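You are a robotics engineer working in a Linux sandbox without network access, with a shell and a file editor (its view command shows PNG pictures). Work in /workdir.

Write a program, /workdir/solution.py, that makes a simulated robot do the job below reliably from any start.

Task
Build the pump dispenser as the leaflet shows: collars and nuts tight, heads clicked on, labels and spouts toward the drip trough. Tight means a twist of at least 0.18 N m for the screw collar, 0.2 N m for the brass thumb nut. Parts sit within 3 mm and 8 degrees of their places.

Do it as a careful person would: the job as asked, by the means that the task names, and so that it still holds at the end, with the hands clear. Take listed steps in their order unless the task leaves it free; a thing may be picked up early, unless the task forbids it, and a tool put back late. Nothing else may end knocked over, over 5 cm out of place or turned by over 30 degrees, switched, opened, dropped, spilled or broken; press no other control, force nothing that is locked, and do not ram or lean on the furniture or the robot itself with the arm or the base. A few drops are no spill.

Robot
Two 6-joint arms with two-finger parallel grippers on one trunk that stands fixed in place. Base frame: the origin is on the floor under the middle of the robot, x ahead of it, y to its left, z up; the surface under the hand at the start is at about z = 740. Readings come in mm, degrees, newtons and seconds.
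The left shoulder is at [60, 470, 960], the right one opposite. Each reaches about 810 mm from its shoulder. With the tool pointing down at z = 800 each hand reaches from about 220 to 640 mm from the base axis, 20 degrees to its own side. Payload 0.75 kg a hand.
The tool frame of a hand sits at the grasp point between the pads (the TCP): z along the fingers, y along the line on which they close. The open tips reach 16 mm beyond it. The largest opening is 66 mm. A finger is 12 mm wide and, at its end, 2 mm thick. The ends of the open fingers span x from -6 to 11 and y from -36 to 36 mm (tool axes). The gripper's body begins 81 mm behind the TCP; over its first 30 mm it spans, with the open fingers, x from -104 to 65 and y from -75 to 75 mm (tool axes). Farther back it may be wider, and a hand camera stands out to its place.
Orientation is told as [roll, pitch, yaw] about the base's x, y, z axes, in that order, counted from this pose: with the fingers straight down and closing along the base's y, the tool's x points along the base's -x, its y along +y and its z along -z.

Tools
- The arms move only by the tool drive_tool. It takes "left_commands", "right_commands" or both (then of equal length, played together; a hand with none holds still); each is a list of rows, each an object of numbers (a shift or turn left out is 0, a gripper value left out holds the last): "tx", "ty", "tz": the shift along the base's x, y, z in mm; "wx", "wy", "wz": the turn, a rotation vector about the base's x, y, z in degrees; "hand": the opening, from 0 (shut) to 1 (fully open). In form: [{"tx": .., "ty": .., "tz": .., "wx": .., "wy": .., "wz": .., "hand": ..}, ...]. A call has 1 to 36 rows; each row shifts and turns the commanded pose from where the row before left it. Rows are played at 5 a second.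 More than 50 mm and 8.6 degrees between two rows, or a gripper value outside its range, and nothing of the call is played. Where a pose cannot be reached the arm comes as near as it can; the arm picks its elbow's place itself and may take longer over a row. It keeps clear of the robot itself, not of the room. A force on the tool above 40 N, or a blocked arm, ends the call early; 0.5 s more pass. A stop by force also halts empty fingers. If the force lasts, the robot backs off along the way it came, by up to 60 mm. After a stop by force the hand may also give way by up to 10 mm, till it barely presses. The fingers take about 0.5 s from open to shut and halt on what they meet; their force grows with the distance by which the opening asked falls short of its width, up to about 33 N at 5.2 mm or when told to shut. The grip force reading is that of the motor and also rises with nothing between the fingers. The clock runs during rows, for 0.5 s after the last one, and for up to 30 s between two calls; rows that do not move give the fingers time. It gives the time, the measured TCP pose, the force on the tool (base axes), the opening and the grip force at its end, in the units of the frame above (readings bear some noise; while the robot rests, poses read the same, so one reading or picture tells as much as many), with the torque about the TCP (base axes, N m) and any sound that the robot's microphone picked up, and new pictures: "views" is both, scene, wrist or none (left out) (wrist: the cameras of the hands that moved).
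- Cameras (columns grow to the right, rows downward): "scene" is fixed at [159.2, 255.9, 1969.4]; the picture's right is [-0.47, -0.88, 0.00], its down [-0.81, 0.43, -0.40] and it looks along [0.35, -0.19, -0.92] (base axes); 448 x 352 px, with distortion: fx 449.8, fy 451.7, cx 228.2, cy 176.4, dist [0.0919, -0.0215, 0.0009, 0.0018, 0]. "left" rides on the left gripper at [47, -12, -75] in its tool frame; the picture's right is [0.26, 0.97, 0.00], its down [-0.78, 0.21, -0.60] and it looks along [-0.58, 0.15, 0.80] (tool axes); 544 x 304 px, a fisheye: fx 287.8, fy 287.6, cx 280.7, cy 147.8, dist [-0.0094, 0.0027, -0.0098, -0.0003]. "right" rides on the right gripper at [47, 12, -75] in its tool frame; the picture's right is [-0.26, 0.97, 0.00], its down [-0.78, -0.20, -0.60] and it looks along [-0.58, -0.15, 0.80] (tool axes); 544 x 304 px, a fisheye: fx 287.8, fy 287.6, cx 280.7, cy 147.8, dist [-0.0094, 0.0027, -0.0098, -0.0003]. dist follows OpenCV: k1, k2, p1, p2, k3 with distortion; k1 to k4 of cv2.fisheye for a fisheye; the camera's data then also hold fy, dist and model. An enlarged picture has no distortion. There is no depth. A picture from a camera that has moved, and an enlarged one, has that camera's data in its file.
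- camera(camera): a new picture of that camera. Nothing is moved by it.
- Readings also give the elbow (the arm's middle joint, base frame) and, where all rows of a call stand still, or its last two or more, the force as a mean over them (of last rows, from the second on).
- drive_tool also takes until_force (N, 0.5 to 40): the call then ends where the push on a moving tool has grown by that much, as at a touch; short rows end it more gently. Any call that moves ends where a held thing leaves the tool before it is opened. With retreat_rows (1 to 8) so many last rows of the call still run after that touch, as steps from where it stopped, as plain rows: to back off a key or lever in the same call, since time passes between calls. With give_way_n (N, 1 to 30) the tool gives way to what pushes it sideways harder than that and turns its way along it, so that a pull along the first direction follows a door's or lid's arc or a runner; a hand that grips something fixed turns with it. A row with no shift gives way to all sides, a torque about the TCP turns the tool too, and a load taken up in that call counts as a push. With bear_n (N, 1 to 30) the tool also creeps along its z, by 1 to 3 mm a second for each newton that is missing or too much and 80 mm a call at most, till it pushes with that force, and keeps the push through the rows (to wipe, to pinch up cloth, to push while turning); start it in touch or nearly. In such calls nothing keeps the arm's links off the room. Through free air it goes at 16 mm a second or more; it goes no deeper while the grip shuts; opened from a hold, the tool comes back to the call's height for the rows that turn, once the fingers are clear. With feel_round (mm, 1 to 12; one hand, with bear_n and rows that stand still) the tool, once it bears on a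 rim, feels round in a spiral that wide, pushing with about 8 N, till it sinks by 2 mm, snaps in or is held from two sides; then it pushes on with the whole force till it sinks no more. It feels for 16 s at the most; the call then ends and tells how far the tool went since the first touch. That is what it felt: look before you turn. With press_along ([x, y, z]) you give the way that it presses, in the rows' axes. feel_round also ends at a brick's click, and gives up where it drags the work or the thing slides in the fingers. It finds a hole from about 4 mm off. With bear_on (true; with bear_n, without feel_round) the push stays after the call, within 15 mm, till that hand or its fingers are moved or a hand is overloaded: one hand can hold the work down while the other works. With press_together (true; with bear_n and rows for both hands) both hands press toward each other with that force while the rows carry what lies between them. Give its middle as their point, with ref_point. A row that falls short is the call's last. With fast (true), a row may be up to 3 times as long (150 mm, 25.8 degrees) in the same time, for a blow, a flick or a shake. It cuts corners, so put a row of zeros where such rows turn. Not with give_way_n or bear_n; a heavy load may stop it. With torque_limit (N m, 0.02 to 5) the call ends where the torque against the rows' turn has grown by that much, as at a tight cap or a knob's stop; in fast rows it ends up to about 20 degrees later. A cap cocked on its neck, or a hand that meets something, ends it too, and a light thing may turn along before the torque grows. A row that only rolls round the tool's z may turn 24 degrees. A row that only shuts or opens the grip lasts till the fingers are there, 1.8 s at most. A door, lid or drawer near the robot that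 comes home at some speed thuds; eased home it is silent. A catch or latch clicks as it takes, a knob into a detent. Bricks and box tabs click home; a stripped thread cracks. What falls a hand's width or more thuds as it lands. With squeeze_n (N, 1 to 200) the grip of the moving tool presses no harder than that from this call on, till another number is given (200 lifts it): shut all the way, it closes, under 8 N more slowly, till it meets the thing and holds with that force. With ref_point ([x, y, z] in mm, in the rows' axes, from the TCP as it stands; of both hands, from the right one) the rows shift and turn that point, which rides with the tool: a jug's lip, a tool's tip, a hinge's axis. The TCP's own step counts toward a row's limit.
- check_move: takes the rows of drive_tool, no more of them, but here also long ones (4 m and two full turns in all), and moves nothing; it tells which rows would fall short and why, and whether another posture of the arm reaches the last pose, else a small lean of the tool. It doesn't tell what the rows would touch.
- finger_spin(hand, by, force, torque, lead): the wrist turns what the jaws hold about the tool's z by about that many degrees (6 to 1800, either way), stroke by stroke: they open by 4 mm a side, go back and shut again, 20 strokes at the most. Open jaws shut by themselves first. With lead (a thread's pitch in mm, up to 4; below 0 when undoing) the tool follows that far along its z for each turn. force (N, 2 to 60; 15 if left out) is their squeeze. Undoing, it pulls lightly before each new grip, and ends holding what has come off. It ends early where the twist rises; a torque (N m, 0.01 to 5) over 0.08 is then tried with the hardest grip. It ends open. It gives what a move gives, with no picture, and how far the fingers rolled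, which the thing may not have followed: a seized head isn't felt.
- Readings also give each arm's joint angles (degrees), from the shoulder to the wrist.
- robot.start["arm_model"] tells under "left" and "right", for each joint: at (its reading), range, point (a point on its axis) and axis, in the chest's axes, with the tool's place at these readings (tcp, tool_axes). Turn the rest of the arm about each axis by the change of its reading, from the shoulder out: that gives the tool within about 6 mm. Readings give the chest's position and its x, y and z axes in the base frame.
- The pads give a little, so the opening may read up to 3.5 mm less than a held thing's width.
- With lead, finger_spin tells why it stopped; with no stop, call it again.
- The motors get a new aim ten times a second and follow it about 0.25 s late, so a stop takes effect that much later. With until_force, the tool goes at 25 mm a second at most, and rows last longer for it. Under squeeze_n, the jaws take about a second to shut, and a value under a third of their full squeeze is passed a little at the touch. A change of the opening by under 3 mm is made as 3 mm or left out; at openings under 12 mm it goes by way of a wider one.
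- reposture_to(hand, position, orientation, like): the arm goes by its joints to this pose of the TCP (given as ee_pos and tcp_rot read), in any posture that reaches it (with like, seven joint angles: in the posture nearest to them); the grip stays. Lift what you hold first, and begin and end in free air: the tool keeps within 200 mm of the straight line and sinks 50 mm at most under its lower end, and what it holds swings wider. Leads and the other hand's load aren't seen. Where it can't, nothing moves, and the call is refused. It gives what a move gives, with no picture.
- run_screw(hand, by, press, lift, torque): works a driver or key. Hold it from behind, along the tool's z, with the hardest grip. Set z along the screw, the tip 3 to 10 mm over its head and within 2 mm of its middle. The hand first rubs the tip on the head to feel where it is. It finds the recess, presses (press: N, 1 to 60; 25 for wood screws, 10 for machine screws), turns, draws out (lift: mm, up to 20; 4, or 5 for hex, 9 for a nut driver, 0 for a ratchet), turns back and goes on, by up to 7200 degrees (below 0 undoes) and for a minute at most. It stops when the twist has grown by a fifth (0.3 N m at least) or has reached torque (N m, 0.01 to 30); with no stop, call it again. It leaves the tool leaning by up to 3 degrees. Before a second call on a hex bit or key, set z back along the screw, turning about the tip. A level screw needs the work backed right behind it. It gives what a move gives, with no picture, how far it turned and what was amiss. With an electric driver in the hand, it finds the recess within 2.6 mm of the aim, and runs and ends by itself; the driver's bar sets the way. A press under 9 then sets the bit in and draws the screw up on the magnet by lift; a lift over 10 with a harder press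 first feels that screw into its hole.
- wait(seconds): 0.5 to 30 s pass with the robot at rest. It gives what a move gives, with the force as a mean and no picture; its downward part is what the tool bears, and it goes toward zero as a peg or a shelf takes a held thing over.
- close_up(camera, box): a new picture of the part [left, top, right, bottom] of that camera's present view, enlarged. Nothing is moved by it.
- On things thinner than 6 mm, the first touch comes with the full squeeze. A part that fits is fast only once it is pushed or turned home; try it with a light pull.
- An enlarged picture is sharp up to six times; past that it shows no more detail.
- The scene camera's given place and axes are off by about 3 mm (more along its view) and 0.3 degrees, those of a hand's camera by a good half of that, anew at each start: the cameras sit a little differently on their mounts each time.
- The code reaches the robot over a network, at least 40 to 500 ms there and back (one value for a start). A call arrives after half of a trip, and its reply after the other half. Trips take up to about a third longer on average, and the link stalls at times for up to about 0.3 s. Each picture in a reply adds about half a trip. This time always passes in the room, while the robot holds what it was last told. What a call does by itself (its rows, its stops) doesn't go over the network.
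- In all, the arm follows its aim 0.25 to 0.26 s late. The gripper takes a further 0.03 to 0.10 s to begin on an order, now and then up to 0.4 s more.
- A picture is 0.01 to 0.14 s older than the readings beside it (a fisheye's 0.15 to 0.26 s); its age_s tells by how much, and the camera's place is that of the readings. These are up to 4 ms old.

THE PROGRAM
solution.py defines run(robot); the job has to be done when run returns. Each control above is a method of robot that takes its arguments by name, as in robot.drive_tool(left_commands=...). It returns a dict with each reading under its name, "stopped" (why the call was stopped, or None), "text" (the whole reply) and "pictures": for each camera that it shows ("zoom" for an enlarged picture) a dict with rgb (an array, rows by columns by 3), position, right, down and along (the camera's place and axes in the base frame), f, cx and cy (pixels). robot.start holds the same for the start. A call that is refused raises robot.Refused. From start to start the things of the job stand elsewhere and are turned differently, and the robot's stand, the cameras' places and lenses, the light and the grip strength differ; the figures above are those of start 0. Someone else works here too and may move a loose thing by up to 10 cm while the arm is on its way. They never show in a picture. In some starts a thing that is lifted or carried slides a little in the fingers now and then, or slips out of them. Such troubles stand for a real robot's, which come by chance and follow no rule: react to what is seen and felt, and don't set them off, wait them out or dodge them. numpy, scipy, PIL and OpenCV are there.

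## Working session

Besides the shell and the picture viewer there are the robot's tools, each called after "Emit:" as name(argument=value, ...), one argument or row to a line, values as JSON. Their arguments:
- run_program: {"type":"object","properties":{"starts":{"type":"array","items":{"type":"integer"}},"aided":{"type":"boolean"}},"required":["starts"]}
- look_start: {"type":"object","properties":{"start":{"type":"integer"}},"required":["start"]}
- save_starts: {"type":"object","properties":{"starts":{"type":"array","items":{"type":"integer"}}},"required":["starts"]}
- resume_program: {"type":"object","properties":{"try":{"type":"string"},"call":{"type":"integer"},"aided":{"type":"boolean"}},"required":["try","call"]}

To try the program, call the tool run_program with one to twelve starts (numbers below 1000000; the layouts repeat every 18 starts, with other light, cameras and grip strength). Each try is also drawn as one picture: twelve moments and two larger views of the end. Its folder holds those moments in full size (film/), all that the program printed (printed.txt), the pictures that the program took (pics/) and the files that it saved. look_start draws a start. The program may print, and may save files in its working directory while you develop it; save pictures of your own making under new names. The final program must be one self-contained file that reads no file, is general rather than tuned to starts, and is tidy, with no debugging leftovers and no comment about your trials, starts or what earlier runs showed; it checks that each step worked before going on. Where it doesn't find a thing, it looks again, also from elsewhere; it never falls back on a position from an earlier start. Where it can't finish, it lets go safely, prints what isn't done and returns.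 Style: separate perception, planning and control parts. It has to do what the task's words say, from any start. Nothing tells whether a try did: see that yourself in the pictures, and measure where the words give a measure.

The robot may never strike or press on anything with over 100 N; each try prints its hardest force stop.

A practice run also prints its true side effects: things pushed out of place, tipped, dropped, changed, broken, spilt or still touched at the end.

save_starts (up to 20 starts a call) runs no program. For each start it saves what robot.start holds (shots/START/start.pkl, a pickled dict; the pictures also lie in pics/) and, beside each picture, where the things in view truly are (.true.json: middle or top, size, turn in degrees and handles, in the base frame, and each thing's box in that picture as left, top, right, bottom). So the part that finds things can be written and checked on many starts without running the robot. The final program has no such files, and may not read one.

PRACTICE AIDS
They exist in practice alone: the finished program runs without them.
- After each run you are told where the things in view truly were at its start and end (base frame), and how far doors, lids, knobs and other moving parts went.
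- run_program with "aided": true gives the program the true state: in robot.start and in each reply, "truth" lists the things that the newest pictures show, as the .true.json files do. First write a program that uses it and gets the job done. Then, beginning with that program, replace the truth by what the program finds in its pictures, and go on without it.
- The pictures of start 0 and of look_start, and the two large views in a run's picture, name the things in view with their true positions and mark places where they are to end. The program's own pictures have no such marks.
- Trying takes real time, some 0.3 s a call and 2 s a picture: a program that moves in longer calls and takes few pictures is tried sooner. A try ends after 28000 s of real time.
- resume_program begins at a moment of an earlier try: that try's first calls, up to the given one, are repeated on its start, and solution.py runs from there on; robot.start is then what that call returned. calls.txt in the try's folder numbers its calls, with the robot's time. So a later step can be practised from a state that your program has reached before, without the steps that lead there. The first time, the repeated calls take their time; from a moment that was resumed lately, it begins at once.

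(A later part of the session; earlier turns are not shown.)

```bash
cd /workdir && wc -l src/* && cat src/a_geometry* src/b_parts*
```

```text
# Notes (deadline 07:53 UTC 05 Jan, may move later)
Leaflet: 1 stand, 2 trough into seat in front of pockets, 3 flasks (orange left(+y), white mid, green right; labels to trough), 4 tubes, 5 collars, 6 bar, 7 two nuts, 8 heads (spouts to trough).
truth lists omit the second nut. dev/tab.py prints layouts. dev/montage.py out cols scale files.
Arm: upper 306, forearm 300, wrist->TCP 200. Stand is beyond straight-down reach of both arms.
   271 src/a_geometry.py
   288 src/b_parts.py
   261 src/c_view.py
   207 src/d_world.py
   236 src/e_eyes.py
   472 src/f_plan.py
   189 src/g_arm.py
   244 src/h_robot.py
   116 src/i_fasten.py
   197 src/j_job.py
  2481 total
"""Builds the pump dispenser with two soft arms.

The left arm pulls the stand into its own reach and assembles the parts in the leaflet's order;
the right arm passes it the parts that lie too far off. Every grasp and every fit is aimed by
matching edge models of the parts to the hand camera's picture.

Units are millimetres, degrees and newtons; a pose is a 4 x 4 matrix.
"""
import contextlib
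import copy
import functools
import itertools
from dataclasses import dataclass, replace

import cv2
import numpy as np
from scipy.spatial.transform import Rotation

# ======================================================================================
# Geometry
# ======================================================================================

TABLE_Z = 740.0
TABLE_AREA = np.array([(225.0, -570.0), (830.0, 630.0)])      # where things are laid out
TABLE_TOP = np.array([(200.0, -650.0), (900.0, 700.0)])       # where they may roll
UP = np.array([0.0, 0.0, 1.0])


def unit(v):
    v = np.asarray(v, float)
    return v / np.maximum(np.linalg.norm(v, axis=-1, keepdims=True), 1e-9)


def wrap(angle, period=360.0):
    return (angle + period / 2) % period - period / 2


def turn(vector):
    """The rotation matrix of a rotation vector."""
    return cv2.Rodrigues(np.radians(np.asarray(vector, float)))[0]


def turn_vector(rotation):
    return Rotation.from_matrix(rotation).as_rotvec(degrees=True)


def pose_of(position=(0, 0, 0), rotation=None):
    pose = np.eye(4)
    pose[:3, 3] = position
    if rotation is not None:
        pose[:3, :3] = rotation
    return pose


def upright(x, y, z=TABLE_Z, yaw=0.0):
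    return pose_of((x, y, z), turn((0, 0, yaw)))


def inverse(pose):
    return pose_of(-pose[:3, :3].T @ pose[:3, 3], pose[:3, :3].T)


def apply(pose, points):
    return np.asarray(points, float) @ pose[:3, :3].T + pose[:3, 3]


def shifted(pose, shift):
    return pose_of(pose[:3, 3] + shift, pose[:3, :3])


def spun(pose, angle):
    return pose @ pose_of(rotation=turn(angle * UP))


def yaw_of(pose):
    return np.degrees(np.arctan2(pose[1, 0], pose[0, 0]))


def tilt_of(pose):
    return np.degrees(np.arccos(np.clip(pose[2, 2], -1, 1)))


def heading(vector):
    return np.degrees(np.arctan2(vector[1], vector[0]))


def twist_about(pivot, twist):
    """The motion that shifts a pivot by twist[:3] and turns about it by twist[3:]."""
    rotation = turn(twist[3:])
    return pose_of(pivot + twist[:3] - rotation @ pivot, rotation)


def twist_between(start, end, pivot=None):
    """The twist about a pivot (the start's origin, unless given) that leads from start to end."""
    pivot = start[:3, 3] if pivot is None else pivot
    motion = end @ inverse(start)
    return np.r_[apply(motion, pivot) - pivot, turn_vector(motion[:3, :3])]


def lever(pose, pivot):
    """The matrix that turns a twist in a pose's own axes into a twist about the pivot."""
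    rotation = pose[:3, :3]
    swing = np.radians(np.cross(rotation.T, pivot - pose[:3, 3]).T)
    return np.block([[rotation, swing], [np.zeros((3, 3)), rotation]])


def blend(start, end, share):
    return twist_about(start[:3, 3], share * twist_between(start, end)) @ start


def table_grid(step, area=TABLE_AREA):
    x, y = np.meshgrid(*(np.arange(low, high + 1, step) for low, high in np.transpose(area)))
    return np.c_[x.ravel(), y.ravel(), np.full(x.size, TABLE_Z)]


def around(point, radius):
    return np.clip(point[:2], *TABLE_TOP) + np.array([(-radius,), (radius,)])


def corners_of(box):
    return np.array(list(itertools.product(*np.transpose(box))), float)


def hoops(start, end, radius, count):
    """Rings of points along a rod."""
    angles = np.linspace(0, 2 * np.pi, 10, endpoint=False)
    ring = radius * np.c_[np.cos(angles), np.sin(angles)] @ np.linalg.svd((end - start)[None])[2][1:]
    return [centre + ring for centre in np.linspace(start, end, count)]


class Shape:
    """The edges that a thing shows in a picture, and the boxes and rods that it fills."""

    SPACING = 2.5

    def __init__(self, dark=False):
        self.dark = dark
        self.points = np.zeros((0, 3))
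        self.tangents = np.zeros((0, 3))
        self.radii = np.zeros(0)
        self.boxes = []
        self.rods = []

    def _add(self, points, tangents, radius):
        self.points = np.vstack([self.points, points])
        self.tangents = np.vstack([self.tangents, np.broadcast_to(tangents, points.shape)])
        self.radii = np.r_[self.radii, np.full(len(points), radius)]

    def line(self, start, end, radius=0.0):
        """A straight edge; with a radius, the two outlines of a rod about that line."""
        start, end = np.array(start, float), np.array(end, float)
        count = max(3, round(np.linalg.norm(end - start) / self.SPACING))
        points = start + (np.arange(count)[:, None] + 0.5) / count * (end - start)
        for side in (radius, -radius) if radius else (0.0,):
            self._add(points, unit(end - start), side)

    def loop(self, corners, radius=0.0):
        for start, end in zip(corners, corners[1:] + corners[:1]):
            self.line(start, end, radius)

    def frame(self, x, y, z, half_x, half_y, radius=0.0):
        signs = ((1, 1), (1, -1), (-1, -1), (-1, 1))
        self.loop([(x + i * half_x, y + j * half_y, z) for i, j in signs], radius)

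    def ring(self, x, y, z, radius):
        angles = np.linspace(0, 2 * np.pi, max(12, round(radius * 4)), endpoint=False)
        cos, sin, zero = np.cos(angles), np.sin(angles), 0 * angles
        self._add(np.c_[x + radius * cos, y + radius * sin, z + zero], np.c_[-sin, cos, zero], 0.0)

    def fill(self, x, y, low, high, half_x, half_y):
        self.boxes.append([(x - half_x, y - half_y, low), (x + half_x, y + half_y, high)])

    def box(self, x, y, low, high, half_x, half_y, solid=True):
        for z in (low, high):
            self.frame(x, y, z, half_x, half_y)
        for i, j in itertools.product((-half_x, half_x), (-half_y, half_y)):
            self.line((x + i, y + j, low), (x + i, y + j, high))
        if solid:
            self.fill(x, y, low, high, half_x, half_y)

    def rod(self, start, end, radius):
        self.line(start, end, radius)
        self.rods.append((np.array(start, float), np.array(end, float), radius))

    def cylinder(self, x, y, low, high, radius):
        self.rod((x, y, low), (x, y, high), radius)
        self.ring(x, y, low, radius)
        self.ring(x, y, high, radius)

    def rounded_box(self, low, high, half_x, half_y, radius):
        a, b = half_x - radius, half_y - radius
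        corners = [(a, b), (a, -b), (-a, -b), (-a, b)]
        for corner, following in zip(corners, corners[1:] + corners[:1]):
            self.rod((*corner, low + radius), (*corner, high - radius), radius)
            for z in (low + radius, high - radius):
                self.rod((*corner, z), (*following, z), radius)
        self.fill(0, 0, low, high, a, b)
        self.fill(0, 0, low + radius, high - radius, half_x, b)
        self.fill(0, 0, low + radius, high - radius, a, half_y)

    def skin(self):
        """Points on the surface, a few millimetres apart."""
        clouds = [self.points[self.radii == 0]]
        for start, end, radius in self.rods:
            clouds += hoops(start, end, radius, 2 + int(np.linalg.norm(end - start) / 8))
        for low, high in np.array(self.boxes):
            grid = np.array(list(itertools.product(*map(np.linspace, low, high, 2 + (high - low).astype(int) // 14))))
            clouds.append(grid[np.any((grid == low) | (grid == high), axis=1)])
        cloud = np.vstack(clouds)
        return cloud[np.unique(np.floor(cloud / 4), axis=0, return_index=True)[1]]

    def hulls(self):
        """Convex point sets that cover it."""
        return ([corners_of(box) for box in self.boxes]
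                + [np.vstack(hoops(start, end, radius, 2)) for start, end, radius in self.rods])
< truncated lines 271-287 >
.../ 2)
            across = np.linalg.svd((end - start)[None])[2][1:]
            clouds.append(np.linspace(start, end, count) + random.uniform(-0.7, 0.7, (count, 2)) @ across * radius)
        return random.permutation(np.vstack(clouds))[:60]

    def edges(self, eye):
        """Edge points as seen from the eye, and the direction across each edge."""
        sight = eye - self.points
        sight -= self.tangents * np.sum(sight * self.tangents, axis=1, keepdims=True)
        across = unit(np.cross(self.tangents, sight))
        radii = self.radii[:, None]
        lean = np.minimum(np.abs(radii) / (np.linalg.norm(sight, axis=1, keepdims=True) + 1e-6), 1)
        points = self.points + radii * np.sqrt(1 - lean ** 2) * across
        return points + np.abs(radii) * lean * unit(sight), across

    def depth(self, eye, rays, shrink=0.15):
        """How far each ray from the eye runs until it meets the shape (inf if it misses)."""
        nearest = np.full(len(rays), np.inf)
        slopes = 1 / np.where(np.abs(rays) < 1e-9, 1e-9, rays).T
        for low, high in self.boxes:
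            a = (np.add(low, shrink) - eye)[:, None] * slopes
            b = (np.subtract(high, shrink) - eye)[:, None] * slopes
            enter, leave = np.minimum(a, b).max(0), np.maximum(a, b).min(0)
            nearest = np.where((enter < leave) & (leave > 0), np.minimum(nearest, enter), nearest)
        for start, end, radius in self.rods:
            length = np.linalg.norm(end - start)
            axis, offset = (end - start) / length, eye - start
            rise, height = rays @ axis + 1e-9, offset @ axis
            a, b = 1 - rise ** 2 + 1e-8, rays @ offset - rise * height
            gap = b * b - a * (offset @ offset - height ** 2 - (radius - shrink) ** 2)
            root = np.sqrt(np.maximum(gap, 0))
            foot, top = -height / rise, (length - height) / rise
            enter = np.maximum((-b - root) / a, np.minimum(foot, top))
            leave = np.minimum((-b + root) / a, np.maximum(foot, top))
            nearest = np.where((enter < leave) & (leave > 0), np.minimum(nearest, enter), nearest)
        return nearest


# ======================================================================================
# The parts. Each frame lies under the part's middle, with -x toward label, spout or trough.
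# ======================================================================================

PLATE_TOP, RAIL_TOP, POCKET_TOP, POST_TOP, STUD_TOP = 10.0, 15.0, 44.0, 122.0, 144.0
ROW_X, SEAT_X = 20.0, -34.0         # the row of pockets and posts; the trough's seat
POCKET_YS, POST_YS = (66.0, 0.0, -66.0), (112.0, -112.0)
NECK_TOP, STEM_TOP, TUBE_LENGTH = 106.0, 39.0, 95.0
LABEL = np.array([-22.3, 0.0, 68.0])        # the middle of the print on a flask
SLEEVE_YS, SLEEVE_TOP = (60.0, 0.0, -60.0), 109.0
CRADLE_TOP, BAR_THICKNESS = 18.0, 8.0
BAR_WEB = 7.3       # beside its middle hole: pads that close further than this have rolled the bar square to them


def stand_shape():
    shape = Shape()
    shape.box(-0.4, 0, 2, PLATE_TOP, 56.5, 127.5)
    for y in POCKET_YS:
        shape.box(ROW_X, y, PLATE_TOP, POCKET_TOP, 25.8, 25.8, solid=False)
        shape.frame(ROW_X, y, POCKET_TOP, 23.1, 23.1)
        for wall in (-24.5, 24.5):
            shape.fill(ROW_X + wall, y, PLATE_TOP, POCKET_TOP, 1.3, 25.8)
            shape.fill(ROW_X, y + wall, PLATE_TOP, POCKET_TOP, 25.8, 1.3)
        shape.loop([(ROW_X - 26, y + dy, z) for dy, z in ((-22, 29.7), (22, 29.7), (22, 43.5), (-22, 43.5))])
    for y, side in zip(POST_YS, (1, -1)):
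        shape.cylinder(ROW_X, y, PLATE_TOP, POST_TOP, 6.5)
        shape.rod((ROW_X, y, POST_TOP), (ROW_X, y, STUD_TOP), 2.9)
        rail = [(SEAT_X + x, side * end) for x, end in ((-17.8, 30), (-17.8, 96.3), (17.8, 96.3), (17.8, 30))]
        for z, (start, end) in itertools.product((PLATE_TOP, RAIL_TOP), zip(rail, rail[1:])):
            shape.line((*start, z), (*end, z))
        for x, middle, half_x, half_y in ((-19, 63, 1.2, 33), (19, 63, 1.2, 33), (0, 97.5, 20.2, 1.2)):
            shape.fill(SEAT_X + x, side * middle, PLATE_TOP - 1, RAIL_TOP, half_x, half_y)
    return shape


def trough_shape():
    shape = Shape(dark=True)
    shape.box(0, 0, 2.7, 17.3, 16.4, 89)
    shape.box(0, 0, 2.7, 17.3, 10.4, 95)
    for x, y in itertools.product((-10.4, 10.4), (-89, 89)):
        shape.cylinder(x, y, 2.7, 17.3, 6)
    return shape


def flask_shape():
    shape = Shape()
    shape.rounded_box(0, 92, 22, 22, 5)
    shape.cylinder(0, 0, 92, NECK_TOP, 11.8)
    shape.ring(0, 0, NECK_TOP, 9)
    shape.loop([(-22.1, y, z) for y, z in ((-16.7, 42), (16.7, 42), (16.7, 82.5), (-16.7, 82.5))])
    return shape


def tube_shape():
    """The frame lies under the flange."""
    shape = Shape()
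    for low, high, radius in ((0, 2, 12), (2, 16.5, 6.4), (19, STEM_TOP, 3.9)):
        shape.cylinder(0, 0, low, high, radius)
    shape.rod((0, 0, -28), (0, 0, -1), 7.5)
    shape.rod((0, 0, -TUBE_LENGTH), (0, 0, -36), 3)
    return shape


def collar_shape():
    shape = Shape(dark=True)
    shape.cylinder(0, 0, 0, 17, 16)
    return shape


def bar_shape():
    shape = Shape()
    shape.box(0, 0, 0, BAR_THICKNESS, 16, 125, solid=False)
    for side in (-1, 1):
        for x, y, half_x, half_y in ((12, 0, 4, 125), (0, 33, 16, 25), (0, 99.5, 16, 25.5)):
            shape.fill(side * x, side * y, 0, BAR_THICKNESS, half_x, half_y)
    for y in POCKET_YS + POST_YS:
        shape.ring(0, y, BAR_THICKNESS, 8.7 if y in POCKET_YS else 3.4)
    return shape


def nut_shape():
    shape = Shape()
    shape.cylinder(0, 0, 5, 14.4, 12.9)
    shape.cylinder(0, 0, 0, 5, 6.9)
    shape.ring(0, 0, 15, 3.3)
    return shape


def head_shape():
    shape = Shape(dark=True)
    shape.cylinder(0, 0, 0, 21.2, 11.4)
    shape.rod((-10.4, 0, 18.1), (-39.7, 0, 18.1), 3.8)
    shape.rod((-39.7, 0, 18.1), (-46.2, 0, 10.8), 3.8)
    return shape


def rack_shape():
    shape = Shape()
    shape.box(0, 0, 0, 7, 28, 85)
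    for y in SLEEVE_YS:
        shape.cylinder(0, y, 7, SLEEVE_TOP, 13)
    return shape


def cradle_shape():
    shape = Shape()
    shape.box(0, 0, 0, 4, 22, 72)
    for y in (-66, 66):
        shape.box(0, y, 4, CRADLE_TOP, 22, 6)
    return shape


def leaflet_shape():
    """A sheet that stands on its long edge."""
    shape = Shape()
    shape.loop([(0, 210, 0), (0, -210, 0), (0, -210, 299), (0, 210, 299)])
    shape.fill(0.5, 0, 0, 299, 0.5, 210)
    return shape


# Colours against the table's: bounds on log green, log red / green and log blue / green.
GREY = ((-0.55, -0.11, 0.08), (0.15, 0.0, 0.26))
SLATE = ((-1.1, -0.22, 0.1), (-0.2, -0.085, 0.4))
BLACK = ((-9.0, -0.16, 0.0), (-0.55, 0.06, 0.5))
WHITE = ((-0.12, -0.1, 0.045), (9.0, 0.03, 0.3))
ORANGE = ((-1.2, 0.26, -9.0), (0.2, 9.0, -0.1))
GREEN = ((-1.2, -9.0, -0.5), (0.2, -0.22, 0.2))
BRASS = ((-1.2, 0.05, -9.0), (0.4, 0.3, -0.35))
WOOD = ((-1.0, 0.08, -0.4), (0.0, 0.3, -0.05))


@dataclass(frozen=True)
class Handle:
    """Where the pads close on a part."""
    point: tuple
    width: float
    approach: float             # the opening on the way there
    release: float              # the opening to let go of it


@dataclass(frozen=True, eq=False)
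class Kind:
    name: str
    shape: Shape
    colour: tuple
    span: float = 360.0         # the range of turns about z that are told apart; 0 if round
    handles: tuple = ()         # the usual one, then those for awkward cases
    rests: tuple = (np.eye(4),)     # its poses on a table at the origin: as laid out, then as fallen
    lift: float = 25.0          # how far it has to rise to come free
    thread: float = 0.0         # how far it sinks in a turn
    tight: float = 0.0          # N m
    flat: tuple = ()            # two radii between which its top is flat and its underside is not
    score: float = 0.5          # how well it has to match to count as found


def lying(height, *turns):
    return pose_of(height * UP, functools.reduce(np.matmul, map(turn, turns)))


STANDING, SIDEWAYS, OVER = np.eye(4), (0, 90, 0), (0, 180, 0)
STAND = Kind("stand", stand_shape(), GREY, score=0.42)
TROUGH = Kind("drip trough", trough_shape(), BLACK, 180, (Handle((0, 0, 17.5), 33, 55, 36),), score=0.68)
SHAMPOO = Kind("shampoo flask", flask_shape(), ORANGE, 360, (Handle((0, 0, 101), 24, 46, 31),),
               (STANDING, lying(22, (0, -90, 0))), score=0.57)
CONDITIONER = replace(SHAMPOO, name="conditioner flask", colour=WHITE)
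BODY_WASH = replace(SHAMPOO, name="body wash flask", colour=GREEN)
TUBE = Kind("dip tube", tube_shape(), WHITE, 0, (Handle((0, 0, 11), 13, 44, 22),), (lying(12, (0, 84.6, 0)),),
            lift=TUBE_LENGTH + 8)
COLLAR = Kind("screw collar", collar_shape(), BLACK, 0, (Handle((0, 0, 11), 32, 54, 39),),
              (STANDING, lying(16, SIDEWAYS), lying(17, OVER)), thread=3, tight=0.18, flat=(9.5, 13.8), score=0.68)
BAR = Kind("locking bar", bar_shape(), GREY, 180,
           (Handle((0, 0, 5), 32, 54, 41), *(Handle((x, 0, 4), 10, 22, 19) for x in (-11.5, 11.5))),
           (pose_of(CRADLE_TOP * UP), STANDING), score=0.62)
NUT = Kind("thumb nut", nut_shape(), BRASS, 0, (Handle((0, 0, 10), 25.5, 47, 37),),
           (STANDING, lying(12.9, SIDEWAYS), lying(15, OVER)), thread=1, tight=0.2, flat=(5.5, 10.5))
HEAD = Kind("pump head", head_shape(), BLACK, 360, (Handle((0, 0, 11), 23, 45, 32), Handle((0, 0, 5), 23, 36, 30)),
            (STANDING, lying(11.4, SIDEWAYS), lying(22.5, OVER),
             lying(11.4, SIDEWAYS, (0, 0, 99.5)), lying(11.4, SIDEWAYS, (0, 0, -99.5))), score=0.68)
RACK = Kind("tube rack", rack_shape(), SLATE, 180, score=0.45)
CRADLE = Kind("bar rest", cradle_shape(), WOOD, 180)
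LEAFLET = Kind("leaflet", leaflet_shape(), WHITE, 60, rests=(lying(0, (0, 30, 0)),))
FLASKS = (SHAMPOO, CONDITIONER, BODY_WASH)      # from left to right, as on the leaflet


# ======================================================================================
# The robot
# ======================================================================================

SIDES = {"left": -1, "right": 1}
TOOL_DOWN = np.diag([-1.0, 1.0, -1.0])
UPPER_ARM, FOREARM, HAND_LENGTH = np.array([59.55, 0.0, 300.0]), 300.0, 200.0
FULL_OPENING, TIP_Z = 66.0, 16.0

# Convex hulls of a shut finger in the tool frame.
BLADE = np.array([(8.8, -0.2, 16), (8.8, 0.8, 16), (-1.2, -0.3, 16.1), (-29.5, 7.4, -68.5),
                  (24.9, 39.7, -68.5), (24.9, 9, -68.5), (-29.5, 39.7, -68.5)])
KNUCKLE = np.array([(17.7 + 10.5 * np.cos(a), y, -50.5 + 10.5 * np.sin(a))
                    for a in np.radians(range(-90, 91, 30)) for y in (6, 25)]
                   + [(x, y, -80) for x in (-20, 18) for y in (8, 34)])
# The gripper's rail, its two cameras and the wrist as boxes in the tool frame.
HAND_BOXES = np.array([[(-38, -75, -150), (38, 75, -68)], [(-104, -28, -150), (0, 28, -81)],
                       [(0, -32, -120), (66, 32, -66)], [(-40, -45, -245), (40, 45, -150)]])


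def shoulder(side):
    return np.array([60.0, -470.0 * SIDES[side], 960.0])


def links(side, joints):
    """The pose of each link; the last one is the tool."""
    roll, pitch = SIDES[side] * UP, np.array([0.0, 1.0, 0.0])
    offsets = (shoulder(side), 0 * UP, UPPER_ARM, FOREARM * UP, 0 * UP, HAND_LENGTH * UP)
    steps = [pose_of(offset, turn(angle * axis))
             for offset, axis, angle in zip(offsets, (roll, pitch, pitch, roll, pitch, roll), joints)]
    return list(itertools.accumulate(steps, np.matmul))


def tool_pose(side, joints):
    return links(side, joints)[-1]


def jacobian(side, joints, pivot=None):
    """The tool's twist about a pivot (the TCP, unless given) for each degree of each joint."""
    poses = links(side, joints)
    pivot = poses[-1][:3, 3] if pivot is None else pivot
    axes = np.array([pose[:3, 1] if i in (1, 2, 4) else SIDES[side] * pose[:3, 2] for i, pose in enumerate(poses)])
    return np.c_[np.radians(np.cross(axes, [pivot - pose[:3, 3] for pose in poses])), axes].T


def joints_for(side, pose):
    """The elbow-up, wrist-down posture for a tool pose; the arm is straight if that is too far."""
    wrist = pose[:3, 3] - HAND_LENGTH * pose[:3, 2] - shoulder(side)
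    upper, bend = np.linalg.norm(UPPER_ARM), np.arctan2(UPPER_ARM[0], UPPER_ARM[2])
    elbow = np.arccos(np.clip((wrist @ wrist - upper ** 2 - FOREARM ** 2) / (2 * upper * FOREARM), -1, 1))
    swing = np.arctan2(wrist[1], wrist[0])
    lift = (np.arctan2(np.hypot(wrist[0], wrist[1]), wrist[2])
            - np.arctan2(FOREARM * np.sin(elbow), upper + FOREARM * np.cos(elbow)))
    rest = (turn(np.degrees((0, 0, swing))) @ turn(np.degrees((0, lift + elbow, 0)))).T @ pose[:3, :3]
    sign = SIDES[side]
    return np.degrees([sign * swing, lift - bend, elbow + bend, sign * np.arctan2(rest[1, 2], rest[0, 2]),
                       np.arccos(np.clip(rest[2, 2], -1, 1)), sign * np.arctan2(rest[2, 1], -rest[2, 0])])


def gravity_load(side, joints):
    """The hand's lever on each joint, in metres: the joints sag in proportion to it."""
    weight_at = apply(tool_pose(side, joints), (0, 0, -HAND_LENGTH / 2))
    return -np.degrees(jacobian(side, joints, weight_at)[2]) / 1000


def finger_hulls(opening):
    return [(hull + (0, opening / 2, 0)) * (1, side, 1) for hull in (BLADE, KNUCKLE) for side in (-1, 1)]


def hand_hulls(opening):
    return [corners_of(box) for box in HAND_BOXES] + finger_hulls(opening)


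def arm_hulls(side, joints, opening):
    """Convex point sets that cover the whole arm."""
    *poses, tool = links(side, joints)
    base, elbow, wrist = (pose[:3, 3] for pose in poses[1:4])
    ball = 58 * unit(np.delete(list(itertools.product((-1, 0, 1), repeat=3)), 13, axis=0))
    spine = (base - 150 * UP, base, elbow, wrist)
    return ([np.r_[start + ball, end + ball] for start, end in zip(spine, spine[1:])]
            + [apply(tool, hull) for hull in hand_hulls(opening)])


def finger_shape(opening):
    """The edges of the fingers that stand out in their own hand's camera."""
    shape = Shape()
    for near, outer, far, far_base, outer_base, *_ in finger_hulls(opening)[:2]:
        shape.line(near, far)
        shape.line(far, far + 0.55 * (far_base - far))
        shape.line(outer, outer + 0.45 * (outer_base - outer))
    return shape


def hand_distance(points, opening, stroke):
    """How far the nearest of some points in the tool frame is from the hand, as each finger closes by a stroke."""
    x, y, z = points[:, 0], np.abs(points[:, 1]) - opening / 2, points[:, 2]
    back = TIP_Z - z
    gaps = [np.c_[np.maximum(0.98 * (x - 9 - 0.24 * back), 0.95 * (-x - 1.5 - 0.33 * back)),
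                  np.maximum(-y - stroke, 0.91 * (y - 1.5 - 0.46 * back)), np.maximum(-back, back - 90)]]
    gaps += [np.maximum(low - points, points - high) for low, high in HAND_BOXES]
    gaps = np.vstack(gaps)
    return np.min(np.linalg.norm(np.maximum(gaps, 0), axis=1) + np.minimum(gaps.max(1), 0), initial=np.inf)
```

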